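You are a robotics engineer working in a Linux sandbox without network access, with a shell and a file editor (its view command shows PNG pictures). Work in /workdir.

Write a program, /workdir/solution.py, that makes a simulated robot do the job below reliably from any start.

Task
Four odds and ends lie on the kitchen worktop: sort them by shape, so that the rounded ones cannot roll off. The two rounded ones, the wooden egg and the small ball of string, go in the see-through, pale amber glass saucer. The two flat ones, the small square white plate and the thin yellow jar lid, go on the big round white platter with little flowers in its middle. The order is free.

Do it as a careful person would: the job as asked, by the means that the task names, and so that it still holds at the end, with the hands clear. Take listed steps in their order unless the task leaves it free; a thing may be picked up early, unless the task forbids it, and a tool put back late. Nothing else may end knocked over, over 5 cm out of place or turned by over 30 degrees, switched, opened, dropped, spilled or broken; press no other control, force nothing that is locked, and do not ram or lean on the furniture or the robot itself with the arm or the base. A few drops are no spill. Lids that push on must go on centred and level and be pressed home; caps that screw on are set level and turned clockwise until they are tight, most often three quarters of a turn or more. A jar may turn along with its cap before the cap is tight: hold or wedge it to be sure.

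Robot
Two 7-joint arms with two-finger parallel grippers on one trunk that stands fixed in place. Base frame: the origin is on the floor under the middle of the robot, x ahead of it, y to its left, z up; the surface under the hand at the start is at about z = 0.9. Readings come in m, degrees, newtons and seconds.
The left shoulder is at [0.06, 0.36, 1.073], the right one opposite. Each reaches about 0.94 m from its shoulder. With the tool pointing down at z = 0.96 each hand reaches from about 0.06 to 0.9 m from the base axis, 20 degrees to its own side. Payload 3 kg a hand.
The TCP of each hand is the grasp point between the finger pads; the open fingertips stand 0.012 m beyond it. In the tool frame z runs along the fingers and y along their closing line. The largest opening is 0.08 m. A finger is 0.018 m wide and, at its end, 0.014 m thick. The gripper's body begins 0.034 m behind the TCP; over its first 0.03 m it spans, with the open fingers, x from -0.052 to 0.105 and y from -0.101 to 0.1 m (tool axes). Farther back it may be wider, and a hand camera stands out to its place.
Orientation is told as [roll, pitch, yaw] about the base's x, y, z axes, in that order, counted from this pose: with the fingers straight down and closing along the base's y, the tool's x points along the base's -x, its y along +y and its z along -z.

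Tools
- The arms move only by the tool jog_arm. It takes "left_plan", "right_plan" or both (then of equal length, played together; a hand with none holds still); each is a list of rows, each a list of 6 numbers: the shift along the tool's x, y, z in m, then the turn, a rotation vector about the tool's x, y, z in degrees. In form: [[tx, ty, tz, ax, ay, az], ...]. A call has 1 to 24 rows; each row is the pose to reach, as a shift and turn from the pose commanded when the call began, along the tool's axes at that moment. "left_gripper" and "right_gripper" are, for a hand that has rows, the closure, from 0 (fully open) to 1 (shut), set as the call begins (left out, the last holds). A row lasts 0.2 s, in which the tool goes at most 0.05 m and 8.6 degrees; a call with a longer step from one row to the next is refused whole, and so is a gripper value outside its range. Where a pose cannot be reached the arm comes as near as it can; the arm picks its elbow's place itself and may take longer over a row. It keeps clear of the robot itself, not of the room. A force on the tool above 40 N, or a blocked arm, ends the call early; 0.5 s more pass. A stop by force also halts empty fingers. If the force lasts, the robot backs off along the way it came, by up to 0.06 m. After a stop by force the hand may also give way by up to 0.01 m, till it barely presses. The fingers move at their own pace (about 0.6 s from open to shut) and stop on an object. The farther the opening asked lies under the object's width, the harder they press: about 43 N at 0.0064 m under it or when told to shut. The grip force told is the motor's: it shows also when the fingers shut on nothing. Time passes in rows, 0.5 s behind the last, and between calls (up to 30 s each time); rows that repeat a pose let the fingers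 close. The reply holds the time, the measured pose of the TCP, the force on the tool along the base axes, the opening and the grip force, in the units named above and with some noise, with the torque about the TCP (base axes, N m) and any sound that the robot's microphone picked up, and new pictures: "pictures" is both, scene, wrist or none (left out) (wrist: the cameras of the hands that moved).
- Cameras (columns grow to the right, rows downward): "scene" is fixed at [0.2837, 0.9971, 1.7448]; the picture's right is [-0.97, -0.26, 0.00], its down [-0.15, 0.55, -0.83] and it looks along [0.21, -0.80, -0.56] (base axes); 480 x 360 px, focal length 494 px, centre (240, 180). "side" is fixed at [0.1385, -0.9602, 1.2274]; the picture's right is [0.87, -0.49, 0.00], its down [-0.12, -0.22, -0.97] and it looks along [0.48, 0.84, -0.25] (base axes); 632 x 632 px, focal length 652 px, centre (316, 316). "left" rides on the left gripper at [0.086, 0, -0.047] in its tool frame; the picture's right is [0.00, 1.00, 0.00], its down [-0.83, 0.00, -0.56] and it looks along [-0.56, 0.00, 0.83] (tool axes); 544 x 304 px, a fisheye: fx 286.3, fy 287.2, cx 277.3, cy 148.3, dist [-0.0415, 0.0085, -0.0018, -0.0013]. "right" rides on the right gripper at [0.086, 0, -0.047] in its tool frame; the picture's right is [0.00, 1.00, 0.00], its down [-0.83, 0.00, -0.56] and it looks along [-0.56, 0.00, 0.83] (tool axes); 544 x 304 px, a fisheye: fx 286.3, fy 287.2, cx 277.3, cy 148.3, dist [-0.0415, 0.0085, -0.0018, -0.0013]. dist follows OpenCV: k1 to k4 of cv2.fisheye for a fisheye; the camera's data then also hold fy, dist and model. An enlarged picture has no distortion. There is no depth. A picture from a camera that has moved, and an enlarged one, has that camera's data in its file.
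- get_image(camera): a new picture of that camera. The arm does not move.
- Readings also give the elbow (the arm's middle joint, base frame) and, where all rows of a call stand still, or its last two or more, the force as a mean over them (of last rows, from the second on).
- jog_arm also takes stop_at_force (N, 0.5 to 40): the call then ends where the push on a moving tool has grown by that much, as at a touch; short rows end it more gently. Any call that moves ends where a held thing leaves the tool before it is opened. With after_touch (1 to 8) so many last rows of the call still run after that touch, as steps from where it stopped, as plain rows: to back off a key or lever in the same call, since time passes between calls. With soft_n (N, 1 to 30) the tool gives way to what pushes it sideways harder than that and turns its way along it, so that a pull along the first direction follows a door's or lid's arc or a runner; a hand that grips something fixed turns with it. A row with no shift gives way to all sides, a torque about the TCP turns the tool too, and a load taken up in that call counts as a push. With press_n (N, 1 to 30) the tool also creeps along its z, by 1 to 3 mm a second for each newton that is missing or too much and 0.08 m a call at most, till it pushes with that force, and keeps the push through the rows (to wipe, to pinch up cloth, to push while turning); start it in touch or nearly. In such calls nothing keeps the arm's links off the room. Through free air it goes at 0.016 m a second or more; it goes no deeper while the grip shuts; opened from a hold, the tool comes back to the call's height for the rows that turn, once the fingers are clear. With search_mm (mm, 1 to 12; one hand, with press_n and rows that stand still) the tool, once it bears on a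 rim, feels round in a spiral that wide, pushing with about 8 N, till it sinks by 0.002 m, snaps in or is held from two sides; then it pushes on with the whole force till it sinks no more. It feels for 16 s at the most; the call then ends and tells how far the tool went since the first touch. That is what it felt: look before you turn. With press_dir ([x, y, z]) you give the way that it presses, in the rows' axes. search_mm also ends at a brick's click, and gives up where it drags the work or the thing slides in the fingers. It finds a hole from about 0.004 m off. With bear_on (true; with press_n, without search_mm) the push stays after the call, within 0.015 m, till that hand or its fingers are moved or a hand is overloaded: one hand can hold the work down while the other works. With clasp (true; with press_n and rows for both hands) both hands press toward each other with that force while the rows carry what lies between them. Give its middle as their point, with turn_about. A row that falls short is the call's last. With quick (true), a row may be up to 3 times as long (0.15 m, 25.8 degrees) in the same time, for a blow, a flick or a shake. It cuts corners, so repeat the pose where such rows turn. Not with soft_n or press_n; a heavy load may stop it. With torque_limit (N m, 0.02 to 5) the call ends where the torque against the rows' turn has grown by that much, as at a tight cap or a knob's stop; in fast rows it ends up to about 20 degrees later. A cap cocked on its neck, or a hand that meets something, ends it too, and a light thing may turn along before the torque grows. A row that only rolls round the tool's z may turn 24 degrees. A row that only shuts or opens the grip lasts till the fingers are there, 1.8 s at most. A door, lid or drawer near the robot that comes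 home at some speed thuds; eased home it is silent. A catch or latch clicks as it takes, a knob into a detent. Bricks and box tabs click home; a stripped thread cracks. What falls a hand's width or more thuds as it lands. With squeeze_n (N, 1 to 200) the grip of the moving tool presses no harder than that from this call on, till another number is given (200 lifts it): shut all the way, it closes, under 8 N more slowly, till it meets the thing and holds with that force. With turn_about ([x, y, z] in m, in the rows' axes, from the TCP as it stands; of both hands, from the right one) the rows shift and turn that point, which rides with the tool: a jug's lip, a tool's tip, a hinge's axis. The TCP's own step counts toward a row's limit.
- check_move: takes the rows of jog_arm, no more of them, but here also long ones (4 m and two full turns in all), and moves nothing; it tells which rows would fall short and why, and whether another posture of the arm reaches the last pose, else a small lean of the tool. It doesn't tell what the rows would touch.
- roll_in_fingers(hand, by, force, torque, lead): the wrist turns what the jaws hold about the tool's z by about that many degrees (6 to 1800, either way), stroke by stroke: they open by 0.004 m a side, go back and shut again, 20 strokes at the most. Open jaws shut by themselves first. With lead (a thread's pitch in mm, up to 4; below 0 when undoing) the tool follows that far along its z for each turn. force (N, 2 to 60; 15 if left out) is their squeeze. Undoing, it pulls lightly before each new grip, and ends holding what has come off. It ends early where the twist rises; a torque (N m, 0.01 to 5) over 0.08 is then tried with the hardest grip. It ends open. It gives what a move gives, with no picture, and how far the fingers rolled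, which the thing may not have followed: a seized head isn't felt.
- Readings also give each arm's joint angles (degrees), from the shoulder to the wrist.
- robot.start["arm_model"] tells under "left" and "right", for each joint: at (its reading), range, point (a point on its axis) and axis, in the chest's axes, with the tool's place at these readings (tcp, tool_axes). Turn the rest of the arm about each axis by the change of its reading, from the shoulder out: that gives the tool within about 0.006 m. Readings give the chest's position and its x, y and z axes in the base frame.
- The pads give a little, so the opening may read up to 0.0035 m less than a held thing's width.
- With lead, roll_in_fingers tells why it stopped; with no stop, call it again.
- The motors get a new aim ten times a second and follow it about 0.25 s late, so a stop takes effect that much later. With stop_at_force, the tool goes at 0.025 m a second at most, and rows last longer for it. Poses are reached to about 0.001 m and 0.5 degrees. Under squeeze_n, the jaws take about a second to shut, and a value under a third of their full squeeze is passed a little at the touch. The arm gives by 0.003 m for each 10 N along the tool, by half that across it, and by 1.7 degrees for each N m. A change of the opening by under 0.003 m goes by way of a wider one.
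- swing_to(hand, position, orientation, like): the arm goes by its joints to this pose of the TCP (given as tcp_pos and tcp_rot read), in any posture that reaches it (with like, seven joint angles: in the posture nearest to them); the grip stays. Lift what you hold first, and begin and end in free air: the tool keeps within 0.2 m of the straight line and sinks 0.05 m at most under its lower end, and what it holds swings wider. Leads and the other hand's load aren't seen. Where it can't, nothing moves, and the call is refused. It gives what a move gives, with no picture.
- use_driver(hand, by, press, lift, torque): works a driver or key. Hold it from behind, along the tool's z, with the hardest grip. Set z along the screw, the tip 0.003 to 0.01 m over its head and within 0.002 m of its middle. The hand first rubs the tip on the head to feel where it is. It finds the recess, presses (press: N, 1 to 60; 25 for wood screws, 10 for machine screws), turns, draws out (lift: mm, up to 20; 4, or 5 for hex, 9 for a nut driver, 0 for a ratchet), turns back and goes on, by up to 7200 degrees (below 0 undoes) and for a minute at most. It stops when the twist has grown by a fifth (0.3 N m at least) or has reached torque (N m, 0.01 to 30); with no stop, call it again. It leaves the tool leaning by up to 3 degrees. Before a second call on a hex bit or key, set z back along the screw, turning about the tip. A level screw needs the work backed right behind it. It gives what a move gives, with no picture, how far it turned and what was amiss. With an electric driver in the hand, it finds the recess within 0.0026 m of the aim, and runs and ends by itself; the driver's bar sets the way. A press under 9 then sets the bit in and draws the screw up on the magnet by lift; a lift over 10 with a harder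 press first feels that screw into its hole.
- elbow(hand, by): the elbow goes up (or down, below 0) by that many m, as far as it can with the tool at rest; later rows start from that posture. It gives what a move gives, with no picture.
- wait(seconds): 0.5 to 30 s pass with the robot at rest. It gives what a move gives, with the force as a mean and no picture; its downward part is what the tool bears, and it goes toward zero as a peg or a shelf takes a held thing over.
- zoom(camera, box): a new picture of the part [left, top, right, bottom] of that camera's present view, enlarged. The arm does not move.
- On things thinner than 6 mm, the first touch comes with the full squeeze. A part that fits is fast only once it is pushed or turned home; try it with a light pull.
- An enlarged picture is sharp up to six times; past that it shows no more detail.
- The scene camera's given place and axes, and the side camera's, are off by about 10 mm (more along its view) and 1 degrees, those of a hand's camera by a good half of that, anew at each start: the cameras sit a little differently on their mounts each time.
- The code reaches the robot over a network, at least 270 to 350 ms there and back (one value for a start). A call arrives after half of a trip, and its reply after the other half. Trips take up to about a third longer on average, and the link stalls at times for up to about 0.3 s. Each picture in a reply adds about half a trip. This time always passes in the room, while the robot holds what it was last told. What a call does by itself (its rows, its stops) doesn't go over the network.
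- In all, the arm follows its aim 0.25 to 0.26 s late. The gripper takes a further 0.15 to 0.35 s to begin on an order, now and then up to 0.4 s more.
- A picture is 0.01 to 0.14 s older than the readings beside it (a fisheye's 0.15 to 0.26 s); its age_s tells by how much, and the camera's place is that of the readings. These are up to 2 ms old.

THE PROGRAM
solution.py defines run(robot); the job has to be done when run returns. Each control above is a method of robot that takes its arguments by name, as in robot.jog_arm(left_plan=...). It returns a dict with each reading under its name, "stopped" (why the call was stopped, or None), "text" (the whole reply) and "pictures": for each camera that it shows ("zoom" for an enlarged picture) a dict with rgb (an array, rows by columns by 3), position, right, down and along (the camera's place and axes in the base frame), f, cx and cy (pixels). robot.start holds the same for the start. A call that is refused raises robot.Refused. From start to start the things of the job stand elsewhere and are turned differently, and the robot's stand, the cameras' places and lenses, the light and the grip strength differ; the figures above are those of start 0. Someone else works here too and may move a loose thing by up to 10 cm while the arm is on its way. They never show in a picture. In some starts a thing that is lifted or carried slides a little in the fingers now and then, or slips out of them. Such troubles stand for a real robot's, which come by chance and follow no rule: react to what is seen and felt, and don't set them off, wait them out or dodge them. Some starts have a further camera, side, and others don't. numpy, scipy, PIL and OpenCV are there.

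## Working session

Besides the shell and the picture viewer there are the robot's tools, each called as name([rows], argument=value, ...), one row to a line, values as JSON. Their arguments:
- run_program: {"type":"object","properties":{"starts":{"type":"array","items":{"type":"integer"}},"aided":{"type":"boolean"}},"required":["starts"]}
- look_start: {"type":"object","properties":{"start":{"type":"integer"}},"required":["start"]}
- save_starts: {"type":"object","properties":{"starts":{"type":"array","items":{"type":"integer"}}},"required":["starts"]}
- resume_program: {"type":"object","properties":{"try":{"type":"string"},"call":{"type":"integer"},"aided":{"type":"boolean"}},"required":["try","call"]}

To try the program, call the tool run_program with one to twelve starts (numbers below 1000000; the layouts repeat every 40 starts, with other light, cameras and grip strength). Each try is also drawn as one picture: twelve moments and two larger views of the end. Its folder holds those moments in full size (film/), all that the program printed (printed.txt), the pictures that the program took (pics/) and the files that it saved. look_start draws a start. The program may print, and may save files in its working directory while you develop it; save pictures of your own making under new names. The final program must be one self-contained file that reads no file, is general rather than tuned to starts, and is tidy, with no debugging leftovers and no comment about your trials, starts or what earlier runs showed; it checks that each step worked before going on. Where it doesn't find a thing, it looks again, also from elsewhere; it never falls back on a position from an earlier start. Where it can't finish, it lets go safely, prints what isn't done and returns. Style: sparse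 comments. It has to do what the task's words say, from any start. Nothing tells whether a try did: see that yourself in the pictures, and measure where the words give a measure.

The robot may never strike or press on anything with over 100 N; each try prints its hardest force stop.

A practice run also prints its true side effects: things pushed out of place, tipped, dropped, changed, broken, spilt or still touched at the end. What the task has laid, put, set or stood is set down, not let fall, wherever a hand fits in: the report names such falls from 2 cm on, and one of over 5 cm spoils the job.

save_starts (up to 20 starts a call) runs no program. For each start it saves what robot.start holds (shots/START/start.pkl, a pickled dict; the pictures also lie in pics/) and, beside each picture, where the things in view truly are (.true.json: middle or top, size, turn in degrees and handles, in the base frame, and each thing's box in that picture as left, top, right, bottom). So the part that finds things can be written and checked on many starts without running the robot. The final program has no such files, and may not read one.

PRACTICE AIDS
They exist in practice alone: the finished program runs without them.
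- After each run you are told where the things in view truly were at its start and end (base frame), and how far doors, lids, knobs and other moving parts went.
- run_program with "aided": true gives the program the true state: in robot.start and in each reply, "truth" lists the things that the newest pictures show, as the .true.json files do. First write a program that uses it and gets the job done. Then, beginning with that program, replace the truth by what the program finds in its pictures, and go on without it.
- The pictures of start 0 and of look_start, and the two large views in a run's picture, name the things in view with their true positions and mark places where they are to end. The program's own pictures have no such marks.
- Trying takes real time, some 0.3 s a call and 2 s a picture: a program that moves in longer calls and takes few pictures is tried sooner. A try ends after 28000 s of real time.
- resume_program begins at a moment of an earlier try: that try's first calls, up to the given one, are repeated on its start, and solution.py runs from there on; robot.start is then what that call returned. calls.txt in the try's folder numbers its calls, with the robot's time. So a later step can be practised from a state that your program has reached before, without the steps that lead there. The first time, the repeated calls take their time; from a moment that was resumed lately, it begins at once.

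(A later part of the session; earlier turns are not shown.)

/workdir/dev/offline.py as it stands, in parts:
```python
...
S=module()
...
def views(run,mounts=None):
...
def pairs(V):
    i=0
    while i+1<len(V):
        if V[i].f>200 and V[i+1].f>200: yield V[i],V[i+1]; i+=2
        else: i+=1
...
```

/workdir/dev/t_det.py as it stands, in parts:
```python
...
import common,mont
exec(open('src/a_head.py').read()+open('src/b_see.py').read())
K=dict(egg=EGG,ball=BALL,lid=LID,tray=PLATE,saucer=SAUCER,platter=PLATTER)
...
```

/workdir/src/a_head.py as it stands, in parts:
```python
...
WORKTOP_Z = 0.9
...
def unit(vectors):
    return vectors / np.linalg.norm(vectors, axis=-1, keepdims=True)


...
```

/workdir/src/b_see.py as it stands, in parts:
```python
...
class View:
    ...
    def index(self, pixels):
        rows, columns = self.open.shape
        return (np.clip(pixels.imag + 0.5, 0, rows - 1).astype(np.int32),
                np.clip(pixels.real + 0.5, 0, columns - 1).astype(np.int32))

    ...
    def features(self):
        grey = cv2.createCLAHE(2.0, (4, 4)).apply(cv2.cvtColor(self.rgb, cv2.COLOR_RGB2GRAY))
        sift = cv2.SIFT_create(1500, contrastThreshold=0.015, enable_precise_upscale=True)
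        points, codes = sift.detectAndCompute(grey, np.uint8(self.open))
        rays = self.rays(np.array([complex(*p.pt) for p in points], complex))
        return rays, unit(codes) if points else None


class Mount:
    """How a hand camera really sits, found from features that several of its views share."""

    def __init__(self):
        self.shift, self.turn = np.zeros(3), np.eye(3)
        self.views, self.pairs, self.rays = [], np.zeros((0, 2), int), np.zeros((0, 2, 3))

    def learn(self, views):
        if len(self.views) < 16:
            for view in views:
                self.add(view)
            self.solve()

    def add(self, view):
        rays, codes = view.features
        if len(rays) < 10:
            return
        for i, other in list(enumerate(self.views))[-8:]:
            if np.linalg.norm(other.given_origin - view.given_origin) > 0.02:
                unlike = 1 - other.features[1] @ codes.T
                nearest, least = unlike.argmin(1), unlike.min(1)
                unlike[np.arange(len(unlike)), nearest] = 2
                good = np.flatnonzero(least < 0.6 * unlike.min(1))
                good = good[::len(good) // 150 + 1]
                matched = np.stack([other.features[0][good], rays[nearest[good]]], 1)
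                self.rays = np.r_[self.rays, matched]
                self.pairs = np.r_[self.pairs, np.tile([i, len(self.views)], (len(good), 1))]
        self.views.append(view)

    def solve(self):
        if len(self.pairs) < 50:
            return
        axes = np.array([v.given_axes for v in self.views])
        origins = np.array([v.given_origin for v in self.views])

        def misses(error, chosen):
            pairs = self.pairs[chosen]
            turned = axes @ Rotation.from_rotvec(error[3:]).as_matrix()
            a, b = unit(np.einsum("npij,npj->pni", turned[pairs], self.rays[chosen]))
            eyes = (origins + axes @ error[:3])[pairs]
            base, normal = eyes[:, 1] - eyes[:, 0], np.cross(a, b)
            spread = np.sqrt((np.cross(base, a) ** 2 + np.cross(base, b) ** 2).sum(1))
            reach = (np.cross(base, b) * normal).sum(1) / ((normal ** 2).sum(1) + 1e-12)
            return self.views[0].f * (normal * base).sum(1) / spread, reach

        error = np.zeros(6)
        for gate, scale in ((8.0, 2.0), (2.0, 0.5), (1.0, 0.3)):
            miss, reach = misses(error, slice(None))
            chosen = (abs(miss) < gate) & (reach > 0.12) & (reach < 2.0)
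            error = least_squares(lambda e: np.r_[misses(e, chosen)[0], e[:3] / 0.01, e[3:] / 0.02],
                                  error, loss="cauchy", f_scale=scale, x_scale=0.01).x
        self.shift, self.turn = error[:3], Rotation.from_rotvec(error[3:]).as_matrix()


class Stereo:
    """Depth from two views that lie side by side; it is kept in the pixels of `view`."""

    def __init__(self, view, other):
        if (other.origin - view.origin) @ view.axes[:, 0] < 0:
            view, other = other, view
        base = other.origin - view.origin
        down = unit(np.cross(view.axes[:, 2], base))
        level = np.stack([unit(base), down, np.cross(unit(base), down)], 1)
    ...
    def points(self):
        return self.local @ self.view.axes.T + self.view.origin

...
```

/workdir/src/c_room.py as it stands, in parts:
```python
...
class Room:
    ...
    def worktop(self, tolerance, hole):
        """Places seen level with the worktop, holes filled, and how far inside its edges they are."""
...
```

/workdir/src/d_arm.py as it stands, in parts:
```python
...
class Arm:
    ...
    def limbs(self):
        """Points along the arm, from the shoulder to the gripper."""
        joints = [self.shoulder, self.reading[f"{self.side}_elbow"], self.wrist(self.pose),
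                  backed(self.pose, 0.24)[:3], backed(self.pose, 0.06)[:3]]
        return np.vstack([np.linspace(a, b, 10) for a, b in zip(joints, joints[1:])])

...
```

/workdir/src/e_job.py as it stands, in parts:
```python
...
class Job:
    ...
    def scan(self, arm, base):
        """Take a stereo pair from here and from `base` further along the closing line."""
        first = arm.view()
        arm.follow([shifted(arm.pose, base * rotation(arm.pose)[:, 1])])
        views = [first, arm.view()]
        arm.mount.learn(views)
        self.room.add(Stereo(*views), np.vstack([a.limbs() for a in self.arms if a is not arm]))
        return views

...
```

```bash
cd /workdir && cat > dev/t_cal.py <<'EOF'
import sys; sys.path.insert(0,'/workdir/dev')
from offline import *
from scipy.spatial.transform import Rotation as R
def misses(m,shift,turn):
    axes=np.array([v.given_axes for v in m.views]); origins=np.array([v.given_origin for v in m.views])
    a,b=S.unit(np.einsum("npij,npj->pni",(axes@turn)[m.pairs],m.rays))
    eyes=(origins+axes@shift)[m.pairs]
    base,normal=eyes[:,1]-eyes[:,0],np.cross(a,b)
    spread=np.sqrt((np.cross(base,a)**2+np.cross(base,b)**2).sum(1))
    return m.views[0].f*(normal*base).sum(1)/spread
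if __name__=='__main__':
  for run in sys.argv[1:]:
    L,V,M=views(run)
    for h in S.HANDS:
        vs=[v for v in V[:12] if v.hand==h]
        m=M[h]; m.learn(vs)
        e=misses(m,*L['mounts'][h]); e0=misses(m,m.shift,m.turn)
        print(run,h,'f',round(vs[0].f),vs[0].rgb.shape,np.round(m.shift*1000,1),'final',np.round(L['mounts'][h][0]*1000,1),[len(v.features[0]) for v in vs])
        for p in sorted(set(map(tuple,m.pairs))):
            k=(m.pairs==p).all(1)
            print('   ',p[0],p[1],'n',k.sum(),'in(final)',(abs(e[k])<1).sum(),'in(own)',(abs(e0[k])<1).sum(),'med',np.round(np.median(e[k]),2),np.round(np.median(e0[k]),2))
EOF
python3 dev/t_cal.py 009_start11
```

```text
009_start11 left f 290 (544, 544, 3) [  2.9   7.4 -14.2] final [-1.9 -2.2 -0.1] [1319, 1327, 1256, 1263, 1229, 1211]
    0 1 n 130 in(final) 123 in(own) 123 med -0.21 -0.11
    0 2 n 78 in(final) 46 in(own) 49 med -0.14 -0.01
    0 3 n 92 in(final) 62 in(own) 63 med -0.23 -0.18
    0 4 n 149 in(final) 119 in(own) 119 med -0.16 -0.1
    0 5 n 82 in(final) 57 in(own) 57 med -0.18 -0.07
    1 2 n 86 in(final) 66 in(own) 66 med 0.05 0.23
    1 3 n 113 in(final) 90 in(own) 90 med 0.07 0.11
    1 4 n 94 in(final) 83 in(own) 83 med 0.08 0.11
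    1 5 n 117 in(final) 102 in(own) 102 med 0.03 0.09
    2 3 n 140 in(final) 127 in(own) 127 med -0.17 -0.06
    2 4 n 99 in(final) 63 in(own) 63 med -0.05 -0.04
    2 5 n 65 in(final) 26 in(own) 26 med 3.4 3.52
    3 4 n 139 in(final) 110 in(own) 109 med 0.12 -0.01
    3 5 n 93 in(final) 65 in(own) 65 med 0.13 0.14
    4 5 n 128 in(final) 119 in(own) 119 med -0.01 0.07
009_start11 right f 290 (544, 544, 3) [-5.4 -2.4 10.9] final [-5.4 -1.9  8.9] [1129, 1052, 1264, 1299, 1292, 1226]
    0 1 n 123 in(final) 93 in(own) 93 med -0.04 -0.01
    0 2 n 41 in(final) 7 in(own) 7 med -52.28 -52.13
    0 3 n 29 in(final) 3 in(own) 3 med -42.37 -42.26
    0 4 n 146 in(final) 91 in(own) 91 med -0.01 0.02
    0 5 n 77 in(final) 39 in(own) 38 med -0.09 0.03
    1 2 n 29 in(final) 2 in(own) 2 med -1.36 -1.17
    1 3 n 31 in(final) 3 in(own) 3 med -12.89 -12.73
    1 4 n 64 in(final) 29 in(own) 29 med -0.07 0.01
    1 5 n 61 in(final) 22 in(own) 24 med -0.38 -0.23
    2 3 n 113 in(final) 100 in(own) 100 med -0.02 0.0
    2 4 n 76 in(final) 53 in(own) 53 med -0.1 -0.05
    2 5 n 83 in(final) 71 in(own) 71 med 0.01 -0.03
    3 4 n 76 in(final) 47 in(own) 48 med -0.25 -0.19
    3 5 n 124 in(final) 80 in(own) 80 med -0.05 -0.08
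    4 5 n 138 in(final) 124 in(own) 125 med -0.04 -0.02
```

```bash
cd /workdir && cat > dev/t_cal2.py <<'EOF'
import sys; sys.path.insert(0,'/workdir/dev')
from t_cal import *
def heights(m,shift,turn):
    axes=np.array([v.given_axes for v in m.views]); origins=np.array([v.given_origin for v in m.views])
    a,b=S.unit(np.einsum("npij,npj->pni",(axes@turn)[m.pairs],m.rays))
    eyes=(origins+axes@shift)[m.pairs]
    base,normal=eyes[:,1]-eyes[:,0],np.cross(a,b)
    reach=(np.cross(base,b)*normal).sum(1)/((normal**2).sum(1)+1e-12)
    return eyes[:,0,2]+reach*a[:,2]
for run in sys.argv[1:]:
    L,V,M=views(run)
    for h in S.HANDS:
        vs=[v for v in V[:12] if v.hand==h]
        m=M[h]; m.learn(vs)
        e=misses(m,*L['mounts'][h]); z=heights(m,*L['mounts'][h])
        ok=abs(e)<1; wide=m.pairs[:,0]//2!=m.pairs[:,1]//2
        bins=np.arange(0.884,0.925,0.002)
        print(run,h,ok.sum(),'near',np.histogram(z[ok&~wide],bins)[0],'wide',np.histogram(z[ok&wide],bins)[0])
print(V[0].given_axes, L['views'][0]['origin'])
EOF
python3 dev/t_cal2.py 009_start11 009_start35 009_start10 009_start24 009_start32 009_start1 008_start2; cat runs/009_start11/pics/$(ls runs/009_start11/pics | grep zoom | grep json | head -1)
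```

```text
009_start11 left 1258 near [ 6  1  4 10 18 37 48 56 38 20 14  8  3  1  1  2  1  1  0  3] wide [  0   0   0   1   1   8  72 486 215  44  10   2   0   0   2   0   0   0
   0   0]
009_start11 right 764 near [ 3  4  7  4  8 15 25 37 28 20 19 19  7  1  4  4  4  1  1  0] wide [  2   4  11   6   8   9  55 121  90  22  14  21   3   4   1   7   2   1
   6   5]
009_start35 left 948 near [ 2  3  4  4  4 21 48 49 18 16 18 18  5  3  3  4  5  2  1  1] wide [  0   1   2   1   3   8  88 296  82  20   5  16   8   4   2   2   0   2
   0   0]
009_start35 right 754 near [ 1  1  9  4  9 10 17 24 21 17 24 26 11  9  3  4  4  3  3  4] wide [ 0  0  2  1 11 14 25 69 36 21 17 72 31 11 10  8  4  9  4  1]
009_start10 left 1164 near [ 1  1  1  3  8 18 66 96 43 16  6  8  6  2  1  3  1  1  1  0] wide [  1   0   3   2   5  20 258 398  68  12   4   4   5   5   1   1   0   0
   0   1]
009_start10 right 845 near [ 3  1  5  3  8 11 27 55 30 24 18 29  4  6  6  2  1  3  1  2] wide [  1   4   3   1   4  11  48 144  50  21  44  82   8   7  12   9   5   0
   2   5]
009_start24 left 756 near [ 1  1  2  2  3  9 27 33 17 10 21 17  7  5  7  3  1  0  1  2] wide [  0   0   0   2   1   1  29 134  69  16  29  46   7   2   8   3   4   0
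   0   0]
009_start24 right 493 near [ 1  4  2  2  4  4 11 10  4 16  5  6 10 21 10  5  3  4  1  2] wide [ 2  2  1  0  1  3 36  9  2  3  6  0  5 22 54 14  4  1  0  0]
009_start32 left 970 near [ 1  2  1  2  3  3  2 15 33 41 31  8  8 10  4  2  0  5  1  1] wide [  2   2   3   8   5   3  16  21  67 198  78  12  14   7   6  10   6   5
   8   0]
009_start32 right 779 near [ 3  1  2  5  8  2 16 25 21 28 29 10  8  4  2  1  3  3  0  1] wide [  0   0   0   1   3   7  30  60  39  17 108  51  16  15  10   5   4   3
   1   3]
009_start1 left 666 near [ 0  0  1  2  5  4  7 25 32 14  5 30 23  6 12  2  1  0  3  0] wide [ 0  0  0  1  0  1  5 33 71 23 10 27 43  9  6  1  2  1  1  0]
009_start1 right 639 near [ 7  5  3  4 10 17 19  8  7 10  8  3  8 17 11  1  3  4  5  1] wide [ 5  5 11  4  4  5 37 15  6  4  9  4  9 33 45  6  2  2  0  2]
008_start2 left 996 near [ 0  0  1  3  3 10 22 27 29 46 20  9  9 12  7  4  1  1  5  2] wide [  0   0   0   2   2   4  14  68 345  98  27   8  19  13   9   4   1   0
   0   0]
008_start2 right 780 near [ 0  1  4  5  4 12 11 19 14 19 16 37  9  9  6  5  6  3  2  2] wide [ 3  4  5  1  2  8  7 55 57 29 26 51 27 11 11 13  5  2  0  1]
[[ 9.12199581e-04  8.26391515e-01  5.63095225e-01]
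 [ 9.99997928e-01 -1.77864990e-03  9.90353795e-04]
 [ 1.81996924e-03  5.63093155e-01 -8.26391425e-01]] [0.5037 0.176  1.2202]
{"position": [0.4959, 0.0648, 1.2762], "right": [0.0004, 1.0, -0.0026], "down": [0.8269, 0.0012, 0.5625], "along": [0.5625, -0.0023, -0.8269], "f": 290.1, "cx": 272.4, "cy": 272.2, "age_s": 0.185}
```

```bash
cd /workdir && python3 - <<'EOF'
s=open('src/b_see.py').read()
i,j=s.index("class Mount:"),s.index("class Stereo:")
s=s[:i]+'''class Mount:
    """How a hand camera really sits, from features that its views share and the level worktop."""
    USUAL_ERROR = np.repeat([0.005, 0.01], 3)

    def __init__(self):
        self.error = np.zeros(6)
        self.shift, self.turn = np.zeros(3), np.eye(3)
        self.views, self.pairs, self.rays = [], np.zeros((0, 2), int), np.zeros((0, 2, 3))
        self.ground, self.ground_views = np.zeros((0, 3)), np.zeros(0, int)

    def stereo(self, views):
        """The depth of two views; the first few pairs also serve to calibrate the camera."""
        if len(self.views) >= 20:
            return Stereo(*views)
        for view in views:
            self.add(view)
        self.solve()
        pair = Stereo(*views)
        ground = pair.local[abs(pair.points[:, 2] - WORKTOP_Z) < 0.03][::100]
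        self.ground = np.r_[self.ground, ground]
        self.ground_views = np.r_[self.ground_views, np.full(len(ground), self.views.index(pair.view))]
        self.solve()
        return pair

    def add(self, view):
        rays, codes = view.features
        for i, other in list(enumerate(self.views))[-8:]:
            moved = np.linalg.norm(other.given_origin - view.given_origin) > 0.02
            if moved and min(len(rays), len(other.features[0])) > 10:
                unlike = 1 - other.features[1] @ codes.T
                nearest, least = unlike.argmin(1), unlike.min(1)
                unlike[np.arange(len(unlike)), nearest] = 2
                good = np.flatnonzero(least < 0.6 * unlike.min(1))
                good = good[::len(good) // 150 + 1]
                matched = np.stack([other.features[0][good], rays[nearest[good]]], 1)
                self.rays = np.r_[self.rays, matched]
                self.pairs = np.r_[self.pairs, np.tile([i, len(self.views)], (len(good), 1))]
        self.views.append(view)

    def misses(self, error):
        """By how many pixels matched rays pass each other, and how high the ground points lie."""
        given = np.array([view.given_axes for view in self.views])
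        axes = given @ Rotation.from_rotvec(error[3:]).as_matrix()
        eyes = np.array([view.given_origin for view in self.views]) + given @ error[:3]
        a, b = unit(np.einsum("npij,npj->pni", axes[self.pairs], self.rays))
        base = eyes[self.pairs[:, 1]] - eyes[self.pairs[:, 0]]
        spread = np.sqrt((np.cross(base, a) ** 2 + np.cross(base, b) ** 2).sum(1))
        heights = (axes[self.ground_views, 2] * self.ground).sum(1) + eyes[self.ground_views, 2]
        return np.r_[self.views[0].f * (np.cross(a, b) * base).sum(1) / spread,
                     (heights - WORKTOP_Z) / GS]

    def solve(self):
        """Gauss-Newton steps that trust the far-off misses less and less."""
        for scale in (4.0, 2.0, 1.0, 0.5, 0.3, 0.3):
            misses = self.misses(self.error)
            slopes = [(self.misses(self.error + step) - misses) / 1e-5 for step in 1e-5 * np.eye(6)]
            weights = W / (1 + (misses / scale) ** 2)
            system = np.r_[np.transpose(slopes) * weights[:, None], np.diag(1 / self.USUAL_ERROR)]
            wanted = np.r_[misses * weights, self.error / self.USUAL_ERROR]
            self.error = self.error - np.linalg.lstsq(system, wanted, rcond=None)[0]
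        self.shift, self.turn = self.error[:3], Rotation.from_rotvec(self.error[3:]).as_matrix()


'''+s[j:]
open('src/b_see.py','w').write(s)
EOF
cat > dev/t_cal3.py <<'EOF'
import sys; sys.path.insert(0,'/workdir/dev')
from offline import *
from scipy.spatial.transform import Rotation as R
S.GS,S.W=float(sys.argv[1]),float(sys.argv[2])
np.set_printoptions(suppress=True,linewidth=200)
for run in sys.argv[3:]:
    L,V,M=views(run); P=list(pairs(V))
    for h in S.HANDS:
        m=M[h]; out=[]; t=time.process_time()
        for n,(a,b) in enumerate([p for p in P if p[0].hand==h][:10]):
            pr=m.stereo([a,b])
            out.append(np.r_[m.shift*1000,np.degrees(m.error[3:])])
        print(run,h,' -> '.join(f"{np.round(o[:3],1)} {np.round(o[3:],2)}" for o in (out[2],out[-1])),'| old',np.round(L['mounts'][h][0]*1000,1),len(out),len(m.ground),len(m.pairs),f'{time.process_time()-t:.0f}s',flush=True)
EOF
(python3 dev/t_cal3.py 0.007 1.0 009_start11 009_start35 009_start10 > /tmp/o1 & python3 dev/t_cal3.py 0.007 1.0 009_start24 009_start32 009_start1 008_start2 > /tmp/o2; wait); cat /tmp/o1 /tmp/o2
```

```text
009_start11 left [-1.8 -0.9 -1.8] [ 0.59 -0.17 -0.28] -> [-1.8 -1.8 -0.7] [ 0.57 -0.11 -0.34] | old [-1.9 -2.2 -0.1] 10 2620 10216 22s
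009_start11 right [-5.3 -0.8  9.6] [ 0.1  -0.26 -0.32] -> [-5.1 -1.9  9. ] [ 0.12 -0.28 -0.37] | old [-5.4 -1.9  8.9] 10 2111 7207 18s
009_start35 left [1.5 3.6 7.3] [ 0.31 -0.12 -0.07] -> [2.5 3.6 7.5] [ 0.41 -0.12 -0.13] | old [2.6 3.3 8. ] 7 1789 5413 13s
009_start35 right [-2.3  2.5  8.5] [-0.04  0.07 -0.14] -> [-1.9  3.4  9.6] [-0.13  0.04 -0.09] | old [-1.9  3.7  9.2] 10 2226 7881 20s
009_start10 left [0.7 1.  0.6] [0.38 0.09 0.13] -> [-0.3  1.   0.7] [0.35 0.12 0.15] | old [-0.3  0.4  1.7] 7 1968 5584 15s
009_start10 right [-3.4 -1.1 -4.5] [0.34 0.18 0.06] -> [-3.1 -1.2 -5.3] [0.3  0.17 0.02] | old [-3.5 -1.5 -5. ] 10 2629 7636 21s
009_start24 left [-1.6 -2.8  5.1] [ 0.39 -0.33 -0.17] -> [-2.1 -4.4  4.3] [ 0.34 -0.28 -0.14] | old [-1.8 -5.1  5.2] 10 2752 7066 20s
009_start24 right [-3.  -1.1 11.6] [-0.14  0.24 -0.29] -> [-2.1 -3.3 13.5] [-0.26  0.2  -0.27] | old [-3.8  0.   9.6] 4 694 1688 6s
009_start32 left [-2.8 -3.4  5.2] [ 0.3  -0.19 -0.25] -> [-3.1 -3.4  5.6] [ 0.34 -0.17 -0.25] | old [-2.8 -0.9  3.2] 5 1040 3537 8s
009_start32 right [ 0.9 -0.4  1.1] [ 0.03  0.31 -0.27] -> [ 0.8 -1.1  0.9] [-0.03  0.32 -0.32] | old [ 0.8 -1.3  1.1] 10 2426 7806 19s
009_start1 left [ 1.8 -1.7  5.6] [-0.17  0.01 -0.13] -> [ 1.8 -2.6  4.9] [-0.21 -0.01 -0.09] | old [ 2.1 -1.1  4.4] 10 2325 5662 19s
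009_start1 right [ 1.2 -0.   2.8] [ 0.1  -0.37  0.17] -> [ 1.2 -0.   2.8] [ 0.1  -0.37  0.17] | old [1.2 2.3 0.4] 3 473 1184 5s
008_start2 left [ 4.9 -3.5 -3.3] [ 0.14  0.51 -0.53] -> [ 6.1 -2.7 -4.2] [ 0.24  0.46 -0.54] | old [ 6.2 -1.7 -5.3] 5 1247 4109 10s
008_start2 right [ 2.3 -3.4 13.6] [ 0.16 -0.23 -0.06] -> [ 3.1 -1.6 14.5] [-0.05 -0.18 -0.01] | old [ 2.6 -1.7 14.8] 10 2751 8906 23s
```

```bash
cd /workdir && python3 - <<'EOF'
def sub(path, old, new, n=1):
    s=open(path).read()
    assert s.count(old)==n, (path, old, s.count(old))
    open(path,'w').write(s.replace(old,new))
B,E='src/b_see.py','src/e_job.py'
sub(B,"(heights - WORKTOP_Z) / GS]","(heights - WORKTOP_Z) / 0.007]")
sub(B,"weights = W / (1","weights = 1 / (1")
sub(E,'''        arm.mount.learn(views)
        self.room.add(Stereo(*views), np.vstack([a.limbs() for a in self.arms if a is not arm]))
''','''        limbs = np.vstack([other.limbs() for other in self.arms if other is not arm])
        self.room.add(arm.mount.stereo(views), limbs)
''')
EOF
grep -v "^   #" runs/009_start24/trace.txt | sed 's/ tint \[[^]]*\]//' | cut -c1-120 | awk 'NR<=52 || /SETBACK|pick|set_down|transfer/' | head -100
```

```text
  detect platter v[0, 2, 4, 6, 8, 10] 0.76 [0.76, 0.23] err [-4.0, -0.0] 1.7s
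  detect saucer v[0, 2, 4, 6, 8, 10] 0.61 [0.324, 0.525] | 0.37 [0.675, -0.277] err [0.0, -1.0] 0.9s
  detect plate v[0, 2, 4, 6, 8, 10] 0.74 [0.475, 0.438] | 0.41 [0.979, 0.178] err [-2.0, -1.0] 10.4s
  detect lid v[0, 2, 4, 6, 8, 10] 0.13 [0.593, 0.324] | -0.03 [0.637, 0.38] err [370.0, -377.0] 1.4s
  detect egg v[0, 2, 4, 6, 8, 10] 0.73 [0.578, 0.324] | 0.27 [0.616, 0.405] err [-0.0, -0.0] 9.3s
  detect string v[0, 2, 4, 6, 8, 10] 0.64 [0.622, 0.402] | 0.21 [0.668, -0.242] err [-2.0, -1.0] 2.3s
  detect lid v[0, 2, 4, 6, 8, 10] 0.13 [0.593, 0.324] | -0.03 [0.637, 0.38] err [370.0, -377.0] 1.5s
  detect lid v[0, 2, 4, 6, 8, 10] 0.13 [0.593, 0.324] | -0.03 [0.637, 0.38] err [370.0, -377.0] 1.5s
inspect @30 t46.5 platter
  detect platter v[12, 13] 0.85 [0.763, 0.229] err [-1.0, -1.0] 0.5s
transfer @37 t86.7 square plate level 0.8980 l[-3.6, -6.1, 6.6] r[-4.5, 1.1, 8.1]
  detect plate v[14, 15] 0.76 [0.479, 0.441] | 0.46 [0.383, 0.408] err [2.0, 2.0] 2.2s
pick @45 t105.9 left square plate [0.465, 0.486, 0.917] [17.0, 0.0, 0.0] gap 0.026 clear 0.025
  detect plate* v[16] 0.93 [0.475, 0.44] | 0.45 [0.38, 0.412] err [-2.0, 1.0] 0.7s
  detect platter* v[17] 1.00 [0.766, 0.228] err [2.0, -2.0] 0.2s
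set_down @55 t129.2 [0.761, 0.238, 0.923] [2.0, 0.0, 0.0] spot [0.763, 0.191, 0.905, 0.042] clear 0.025
inspect @58 t138.6 platter
  detect platter* v[18, 19] 1.14 [0.764, 0.23] err [-0.0, 0.0] 0.4s
  detect plate* v[18, 19] 1.04 [0.763, 0.191] | 0.54 [0.575, 0.286] err [-2.0, 0.0] 3.8s
transfer @63 t143.2 yellow lid level 0.8988 l[-2.7, -5.2, 5.8] r[-4.5, 1.1, 8.1]
  detect lid v[20, 21] 0.02 [0.649, 0.414] | -0.01 [0.559, 0.323] err [426.0, -287.0] 0.5s
  detect lid v[22, 23] 0.22 [0.608, 0.322] | 0.16 [0.646, 0.396] err [385.0, -379.0] 0.5s
  detect lid v[24, 25] 0.11 [0.639, 0.383] | 0.08 [0.59, 0.311] err [416.0, -318.0] 0.6s
  detect lid v[26, 27] 0.17 [0.603, 0.328] | -0.08 [0.66, 0.257] err [380.0, -373.0] 0.7s
  detect lid v[28, 29] 0.06 [0.602, 0.401] | -0.12 [0.623, 0.344] err [379.0, -300.0] 0.5s
  detect lid v[30, 31] -0.01 [0.767, 0.193] | -0.11 [0.577, 0.266] err [544.0, -508.0] 0.6s
  detect lid v[32, 33] -0.06 [0.771, 0.192] | -0.09 [0.673, 0.208] err [548.0, -509.0] 0.6s
  detect lid v[34, 35] -0.01 [0.352, 0.557] | -0.14 [0.532, 0.618] err [129.0, -144.0] 0.6s
  detect lid v[36, 37] 0.03 [0.635, 0.385] | -0.30 [0.807, 0.651] err [412.0, -316.0] 0.6s
  detect lid v[38, 39] 0.01 [0.764, 0.184] | -0.07 [0.523, 0.053] err [541.0, -517.0] 0.5s
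  detect lid v[40, 41] 0.12 [0.413, 0.204] | 0.06 [0.325, 0.508] err [190.0, -497.0] 0.4s
  detect lid v[42, 43] 0.06 [0.595, 0.742] | 0.02 [0.533, 0.7] err [372.0, 41.0] 0.4s
  detect lid v[44, 45] 0.04 [0.946, 0.484] | -0.04 [0.976, 0.375] err [724.0, -217.0] 0.4s
  detect lid v[46, 47] 0.08 [0.733, 0.043] | -0.05 [0.75, 0.175] err [510.0, -658.0] 0.5s
  detect lid v[48, 49] 0.07 [0.246, 0.387] | 0.00 [0.45, 0.363] err [23.0, -314.0] 0.3s
  detect lid v[50, 51] -0.06 [0.902, 0.584] | -0.16 [0.94, 0.494] err [679.0, -117.0] 0.5s
  detect lid v[52, 53] 0.12 [0.635, 0.542] | -0.21 [0.66, 0.578] err [412.0, -159.0] 0.5s
  detect lid v[54, 55] 0.01 [0.947, 0.32] | 0.00 [0.95, 0.123] err [724.0, -381.0] 0.6s
SETBACK the yellow lid is nowhere to be seen
transfer @153 t306.3 yellow lid level 0.8991 l[-1.8, -5.1, 5.2] r[-4.5, 1.1, 8.1]
  detect lid v[56, 57] 0.04 [0.582, 0.254] | 0.00 [0.649, 0.414] err [359.0, -447.0] 0.6s
  detect lid v[58, 59] 0.13 [0.607, 0.32] | 0.08 [0.642, 0.388] err [384.0, -381.0] 0.5s
  detect lid v[60, 61] 0.27 [0.589, 0.31] | 0.05 [0.639, 0.383] err [366.0, -391.0] 0.5s
  detect lid v[62, 63] 0.03 [0.394, 0.286] | 0.03 [0.6, 0.328] err [171.0, -415.0] 0.5s
  detect lid v[64, 65] 0.20 [0.592, 0.305] | 0.02 [0.648, 0.38] err [369.0, -396.0] 0.4s
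  detect lid v[66, 67] 0.12 [0.59, 0.304] | 0.11 [0.572, 0.133] err [367.0, -397.0] 0.4s
  detect lid v[68, 69] -0.02 [0.86, 0.174] | -0.07 [0.681, 0.179] err [637.0, -527.0] 0.6s
  detect lid v[70, 71] -0.02 [0.382, 0.518] | -0.06 [0.63, 0.541] err [159.0, -183.0] 0.5s
  detect lid v[72, 73] -0.00 [0.641, 0.537] | -0.01 [0.64, 0.387] err [418.0, -164.0] 0.6s
  detect lid v[74, 75] 0.07 [0.551, 0.001] | 0.04 [0.539, 0.106] err [328.0, -700.0] 0.5s
  detect lid v[76, 77] 0.02 [0.347, 0.496] | -0.12 [0.36, 0.444] err [124.0, -205.0] 0.6s
  detect lid v[78, 79] -0.00 [0.471, 0.642] | -0.11 [0.482, 0.683] err [248.0, -59.0] 0.5s
SETBACK the yellow lid is nowhere to be seen
transfer @256 t488.5 wooden egg level 0.8990 l[-1.8, -5.1, 5.2] r[-3.8, 0.0, 9.6]
pick @264 t509.4 left wooden egg [0.578, 0.325, 0.921] [-88.0, 0.0, 0.0] gap 0.061 clear 0.014
SETBACK the wooden egg is no longer where it was
transfer @265 t509.4 wooden egg level 0.8990 l[-1.8, -5.1, 5.2] r[-3.8, 0.0, 9.6]
pick @278 t542.2 left wooden egg [0.538, 0.284, 0.921] [-91.0, 0.0, -0.0] gap 0.061 clear 0.025
SETBACK the wooden egg is no longer where it was
transfer @279 t542.2 ball of string level 0.8990 l[-1.8, -5.1, 5.2] r[-3.8, 0.0, 9.6]
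pick @287 t559.9 left ball of string [0.621, 0.404, 0.922] [4.0, 0.0, 0.0] gap 0.059 clear 0.025
set_down @294 t575.3 [0.348, 0.526, 0.927] [4.0, 0.0, 0.0] spot [0.348, 0.526, 0.904, 0.0] clear 0.010
transfer @302 t589.6 yellow lid level 0.8990 l[-1.8, -5.1, 5.2] r[-3.8, 0.0, 9.6]
SETBACK the yellow lid is nowhere to be seen
transfer @393 t765.2 yellow lid level 0.8989 l[-1.8, -5.1, 5.2] r[-3.8, 0.0, 9.6]
SETBACK the yellow lid is nowhere to be seen
transfer @493 t946.9 wooden egg level 0.8988 l[-1.8, -5.1, 5.2] r[-3.8, 0.0, 9.6]
pick @501 t966.9 left wooden egg [0.538, 0.284, 0.921] [-89.0, 0.0, 0.0] gap 0.061 clear 0.025
set_down @510 t985.8 [0.3, 0.536, 0.926] [-44.0, 0.0, 0.0] spot [0.3, 0.536, 0.904, 2.367] clear 0.007
transfer @518 t1002.5 yellow lid level 0.8988 l[-1.8, -5.1, 5.2] r[-3.8, 0.0, 9.6]
pick @591 t1149.8 left yellow lid [0.222, 0.701, 0.913] [65.0, 0.0, 0.0] gap 0.080 clear 0.025
set_down @603 t1177.1 [0.764, 0.288, 0.919] [95.0, 0.0, 0.0] spot [0.764, 0.288, 0.905, 0.524] clear 0.014
```

```bash
cd /workdir && grep -v "^   #" runs/009_start24/trace.txt | grep -A1 "^pick.*egg" | cut -c1-150; python3 dev/show.py 009_start24 view/a3.png -s 320 0 2 4 6 8 10 $(grep -v "^   #" runs/009_start24/trace.txt | grep -A1 "^pick.*egg" | grep -o "v\[[0-9]*" | tr -d 'v[') 34
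```

```text
pick @264 t509.4 left wooden egg [0.578, 0.325, 0.921] [-88.0, 0.0, 0.0] gap 0.061 clear 0.014
  detect egg* v[96] 0.69 [0.553, 0.3] | 0.56 [0.627, 0.402] tint [0.02, 0.31] err [14.0, 16.0] 0.9s
--
pick @278 t542.2 left wooden egg [0.538, 0.284, 0.921] [-91.0, 0.0, -0.0] gap 0.061 clear 0.025
  detect egg* v[101] 0.81 [0.545, 0.293] | 0.51 [0.462, 0.278] tint [0.06, 0.2] err [6.0, 9.0] 0.9s
--
pick @501 t966.9 left wooden egg [0.538, 0.284, 0.921] [-89.0, 0.0, 0.0] gap 0.061 clear 0.025
  detect egg* v[182] 0.90 [0.54, 0.287] | 0.51 [0.46, 0.278] tint [0.04, 0.28] err [1.0, 3.0] 0.7s
```

View /workdir/view/a3.png

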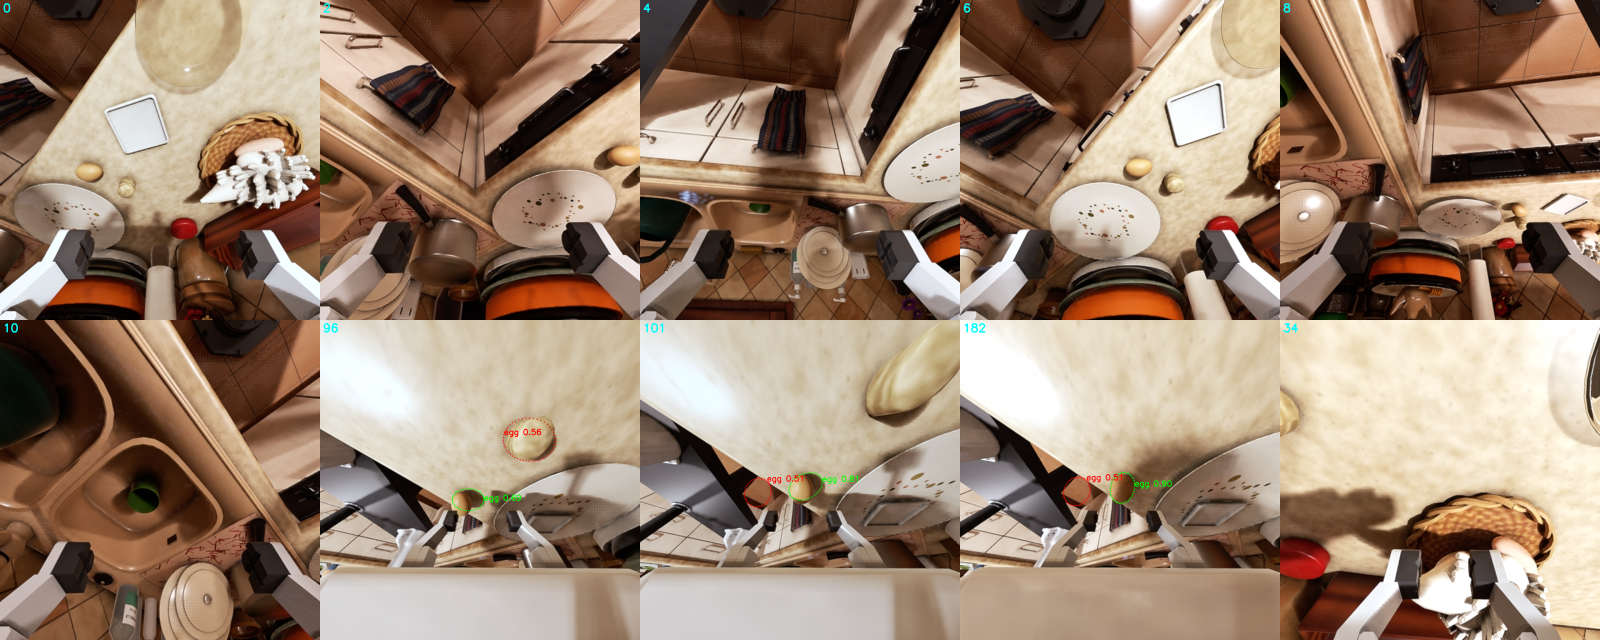

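```bash
cd /workdir && grep -v "^   #" runs/009_start10/trace.txt | sed 's/ tint \[[^]]*\]//' | cut -c1-110 | awk 'NR<=7 || /string/' | grep -v "v\[[5-8][0-9], " | head -30; echo; awk '/^transfer.*ball/{f=1} f' runs/009_start32/trace.txt | sed 's/ tint \[[^]]*\]//' | grep -v " gap 0.0[0-9]* [0-9.]* F .*\] *$" | cut -c1-165 | head -48
```

```text
  detect platter v[0, 2, 4, 6, 8, 10] 0.80 [0.699, -0.43] err [-4.0, -2.0] 1.5s
  detect saucer v[0, 2, 4, 6, 8, 10] 0.72 [0.66, -0.02] | 0.39 [0.642, -0.648] err [0.0, 0.0] 1.3s
  detect plate v[0, 2, 4, 6, 8, 10] 0.75 [0.599, -0.211] | 0.06 [0.744, 0.451] err [-1.0, -1.0] 11.7s
  detect lid v[0, 2, 4, 6, 8, 10] 0.83 [0.572, 0.293] | 0.20 [0.774, -0.236] err [1.0, -0.0] 1.5s
  detect egg v[0, 2, 4, 6, 8, 10] 0.65 [0.757, -0.228] | 0.51 [0.65, 0.44] err [-0.0, -2.0] 9.8s
  detect string v[0, 2, 4, 6, 8, 10] 0.40 [0.715, 0.431] | 0.32 [1.025, -0.433] err [-207.0, 573.0] 3.1s
  detect string v[0, 2, 4, 6, 8, 10] 0.40 [0.715, 0.431] | 0.32 [1.025, -0.433] err [-207.0, 573.0] 3.3s
  detect string v[0, 2, 4, 6, 8, 10] 0.40 [0.715, 0.431] | 0.32 [1.025, -0.433] err [-207.0, 573.0] 3.3s
transfer @141 t290.4 ball of string level 0.8991 l[-0.3, -0.3, 1.9] r[-3.5, -1.5, -5.0]
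  detect string v[37, 38] 0.33 [0.66, 0.545] | 0.32 [0.643, 0.495] err [-262.0, 687.0] 1.1s
  detect string v[39, 40] 0.42 [1.032, -0.308] | 0.39 [1.008, -0.418] err [110.0, -166.0] 1.0s
  detect string v[41, 42] 0.20 [0.994, -0.161] | 0.09 [0.991, -0.362] err [72.0, -19.0] 0.5s
  detect string v[43, 44] 0.28 [0.83, -0.301] | 0.16 [0.63, -0.319] err [-93.0, -159.0] 0.7s
  detect string v[45, 46] 0.30 [0.61, -0.054] | 0.27 [0.663, -0.076] err [-312.0, 88.0] 0.7s
  detect string v[47, 48] 0.65 [0.923, -0.142] | -0.08 [0.718, -0.361] err [1.0, 0.0] 0.5s
  detect string v[49, 50] 0.38 [0.924, -0.142] | -0.22 [1.037, -0.25] err [2.0, -0.0] 0.8s
SETBACK the ball of string is nowhere to be seen
transfer @235 t454.4 ball of string level 0.8994 l[-0.2, -0.3, 1.9] r[-3.5, -1.5, -5.0]
  detect string v[91, 92] 0.42 [0.544, -0.492] | 0.19 [0.763, -0.365] err [-378.0, -350.0] 0.7s
  detect string v[93, 94] 0.48 [0.472, -0.434] | 0.35 [0.431, -0.327] err [-450.0, -292.0] 0.8s
  detect string v[95, 96] 0.40 [0.567, -0.45] | 0.31 [0.566, -0.43] err [-355.0, -308.0] 1.1s
  detect string v[97, 98] 0.38 [0.737, -0.437] | -0.04 [0.989, -0.374] err [-185.0, -295.0] 0.9s
  detect string v[99, 100] 0.38 [0.779, -0.141] | 0.24 [0.789, -0.09] err [-143.0, 1.0] 1.0s
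  detect string v[101, 102] 0.36 [0.697, -0.042] | 0.33 [0.918, -0.143] err [-225.0, 100.0] 1.0s
  detect string v[103, 104] 0.14 [0.863, -0.596] | 0.08 [0.644, -0.621] err [-59.0, -454.0] 0.7s
  detect string v[105, 106] 0.51 [0.924, -0.143] | 0.35 [0.945, -0.147] err [2.0, -1.0] 0.9s
  detect string v[107, 108] 0.43 [0.92, -0.144] | -0.49 [1.034, -0.209] err [-2.0, -2.0] 0.7s
pick @332 t630.2 right ball of string [0.92, -0.144, 0.928] [-31.0, -2.0, -34.0] gap 0.059 clear 0.014
  detect string* v[109] 0.86 [0.924, -0.144] | 0.51 [0.931, -0.222] err [2.0, -2.0] 0.4s
  detect string* v[111, 112] 0.89 [0.62, -0.032] | 0.33 [0.565, -0.08] err [-2.0, -1.0] 0.5s

transfer @153 t318.5 ball of string level 0.9008 l[-2.8, -0.9, 3.2] r[0.8, -1.3, 1.1]
  detect string v[42, 43] 0.74 [0.919, -0.156] | 0.32 [1.044, -0.157] err [-4.0, -1.0] 0.8s
   #159 t333.2 r n3 [0.8321, -0.1542, 1.051] [-0.1, -12.3, 13.1] gap 0.0591 0.0 F [-0.4, -0.2, 0.0] {'gripper': 0.26} 
pick @161 t336.0 right ball of string [0.919, -0.156, 0.924] [-2.0, 7.0, -30.0] gap 0.059 clear 0.010
  detect string* v[44] 0.80 [0.927, -0.154] | -0.07 [0.929, -0.046] err [4.0, 1.0] 0.3s
   #164 t340.4 r n14 [0.9076, -0.1584, 0.9578] [8.7, -29.9, -4.0] gap 0.0591 0.0 F [0.1, 0.1, -0.2] {'t_force': 3.5} row 5  TOUCH
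SETBACK the fingers met something above the ball of string
let_go @164 t340.4 
transfer @164 t340.4 ball of string level 0.9006 l[-2.8, -0.9, 3.2] r[0.8, -1.3, 1.1]
  detect string v[45, 46] 0.69 [0.919, -0.156] | -0.07 [0.946, -0.129] err [-4.0, -1.0] 0.7s
pick @171 t352.1 right ball of string [0.919, -0.156, 0.923] [6.0, 11.0, -29.0] gap 0.059 clear 0.008
  detect string* v[47] 0.71 [0.928, -0.152] | 0.56 [1.024, -0.217] err [5.0, 3.0] 0.4s
   #174 t356.3 r n14 [0.9089, -0.1616, 0.9582] [8.8, -29.8, 3.4] gap 0.0591 0.1 F [-0.1, -0.3, -0.1] {'t_force': 3.5} row 5  TOUCH
SETBACK the fingers met something above the ball of string
let_go @174 t356.3 
transfer @174 t356.3 ball of string level 0.9005 l[-2.8, -0.9, 3.2] r[0.8, -1.3, 1.1]
  detect string v[48, 49] 0.74 [0.92, -0.155] | 0.22 [1.046, -0.16] err [-3.0, -0.0] 0.8s
pick @181 t367.2 right ball of string [0.92, -0.155, 0.923] [6.0, 11.0, -29.0] gap 0.059 clear 0.004
  detect string* v[50] 0.72 [0.928, -0.153] | 0.52 [1.022, -0.218] err [5.0, 2.0] 0.4s
   #184 t371.4 r n14 [0.908, -0.1612, 0.958] [8.4, -30.0, 3.3] gap 0.0591 0.1 F [-0.5, -0.4, 1.3] {'t_force': 3.5} row 5  TOUCH
SETBACK the fingers met something above the ball of string
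let_go @184 t371.4 
transfer @184 t371.4 ball of string level 0.9004 l[-2.8, -0.9, 3.2] r[0.8, -1.3, 1.1]
  detect string v[51, 52] 0.71 [0.919, -0.156] | 0.18 [1.043, -0.159] err [-4.0, -1.0] 0.6s
pick @191 t381.8 right ball of string [0.919, -0.156, 0.923] [13.0, 16.0, -33.0] gap 0.059 clear -0.000
  detect string* v[53] 0.76 [0.929, -0.15] | -0.42 [0.923, -0.109] err [6.0, 5.0] 0.3s
SETBACK the ball of string is no longer where it was
let_go @192 t381.8 
transfer @192 t381.8 ball of string level 0.9003 l[-2.8, -0.9, 3.2] r[0.8, -1.3, 1.1]
  detect string v[54, 55] 0.68 [0.919, -0.156] | -0.17 [0.949, -0.138] err [-4.0, -1.0] 0.8s
pick @199 t394.3 right ball of string [0.919, -0.156, 0.923] [13.0, 15.0, -27.0] gap 0.059 clear 0.001
  detect string* v[56] 0.74 [0.917, -0.156] | 0.36 [1.024, -0.214] err [-6.0, -1.0] 0.4s
   #202 t400.5 r n14 [0.918, -0.1569, 0.9238] [8.8, -30.0, 10.7] gap 0.0591 0.2 F [-0.9, -1.1, -0.4] {'t_force': 3.5} 
   #203 t402.9 r n3 [0.9182, -0.1578, 0.9234] [8.8, -30.0, 10.8] gap 0.0387 23.1 F [-0.8, -0.4, -0.1] {'gripper': 1.0} 
  detect saucer* v[57] 1.01 [0.682, 0.069] | 0.47 [0.813, 0.04] err [-2.0, -0.0] 0.3s
set_down @207 t411.2 [0.658, 0.044, 0.928] [58.0, 30.0, -9.0] spot [0.658, 0.044, 0.905, 0.785] clear 0.008
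   #209 t417.5 r n17 [0.6577, 0.0449, 0.9287] [8.6, -29.7, 55.9] gap 0.0387 22.4 F [-0.6, 0.4, 0.7] {'t_force': 3.5} row 15 TOUCH
   #210 t419.3 r n3 [0.6577, 0.045, 0.9287] [8.6, -29.7, 55.9] gap 0.0509 0.1 F [-0.6, -0.2, 0.5] {'gripper': 0.36} 
inspect @211 t421.8 glass saucer
  detect saucer* v[58, 59] 0.91 [0.683, 0.069] | 0.32 [0.66, -0.084] err [-1.0, -0.0] 0.6s
  detect egg* v[58, 59] 0.93 [0.692, 0.093] | 0.37 [0.568, 0.029] err [-2.0, -1.0] 1.9s
  detect string* v[58, 59] 0.76 [0.657, 0.051] | 0.39 [0.566, 0.026] err [-1.0, -0.0] 0.8s
inspect @216 t427.5 platter
  detect platter* v[60, 61] 1.13 [0.751, -0.428] err [-2.0, -0.0] 0.7s
  detect plate* v[60, 61] 1.03 [0.748, -0.467] | 0.58 [0.718, -0.64] err [-3.0, 1.0] 5.0s
  detect lid* v[60, 61] 1.02 [0.747, -0.375] | -0.09 [0.749, -0.481] err [-1.0, 1.0] 0.8s
END cpu 124 views 62 calls 223 t 452.8
```

```bash
cd /workdir && python3 dev/show.py 009_start32 view/a4.png -s 400 42 44 53 54 && python3 dev/show.py 009_start10 view/a5.png -s 400 41 47 49 107 && python3 -c "
import cv2,numpy as np
cv2.imwrite('view/a4.png',np.vstack([cv2.imread('view/a4.png'),cv2.imread('view/a5.png')]))"; grep "#16[1-4] \|#17[1-4] \|#20[0-3] " runs/009_start32/trace.txt | cut -c1-150; grep "fingers met\|stopped in" -i runs/009_start32/calls.txt | head -3 | cut -c1-400
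```

```text
   #161 t336.0 r n8 [0.8948, -0.1667, 0.9704] [8.4, -29.9, -3.9] gap 0.0591 0.1 F [0.1, 0.8, -0.8]  
   #163 t338.4 r n3 [0.8989, -0.1601, 0.972] [8.4, -30.0, -3.9] gap 0.0591 0.0 F [-0.3, 0.5, 0.1]  
   #164 t340.4 r n14 [0.9076, -0.1584, 0.9578] [8.7, -29.9, -4.0] gap 0.0591 0.0 F [0.1, 0.1, -0.2] {'t_force': 3.5} row 5  TOUCH
   #171 t352.1 r n10 [0.8958, -0.1696, 0.9726] [8.8, -29.9, 3.4] gap 0.0591 0.0 F [0.3, 1.0, -0.1]  
   #173 t354.5 r n3 [0.9017, -0.1611, 0.9708] [8.7, -29.8, 3.4] gap 0.0591 0.1 F [-0.5, 0.5, 0.1]  
   #174 t356.3 r n14 [0.9089, -0.1616, 0.9582] [8.8, -29.8, 3.4] gap 0.0591 0.1 F [-0.1, -0.3, -0.1] {'t_force': 3.5} row 5  TOUCH
   #201 t396.9 r n3 [0.8913, -0.1685, 0.9706] [8.7, -30.0, 10.7] gap 0.0591 0.2 F [0.3, 0.3, 0.2]  
   #202 t400.5 r n14 [0.918, -0.1569, 0.9238] [8.8, -30.0, 10.7] gap 0.0591 0.2 F [-0.9, -1.1, -0.4] {'t_force': 3.5} 
   #203 t402.9 r n3 [0.9182, -0.1578, 0.9234] [8.8, -30.0, 10.8] gap 0.0387 23.1 F [-0.8, -0.4, -0.1] {'gripper': 1.0} 
```

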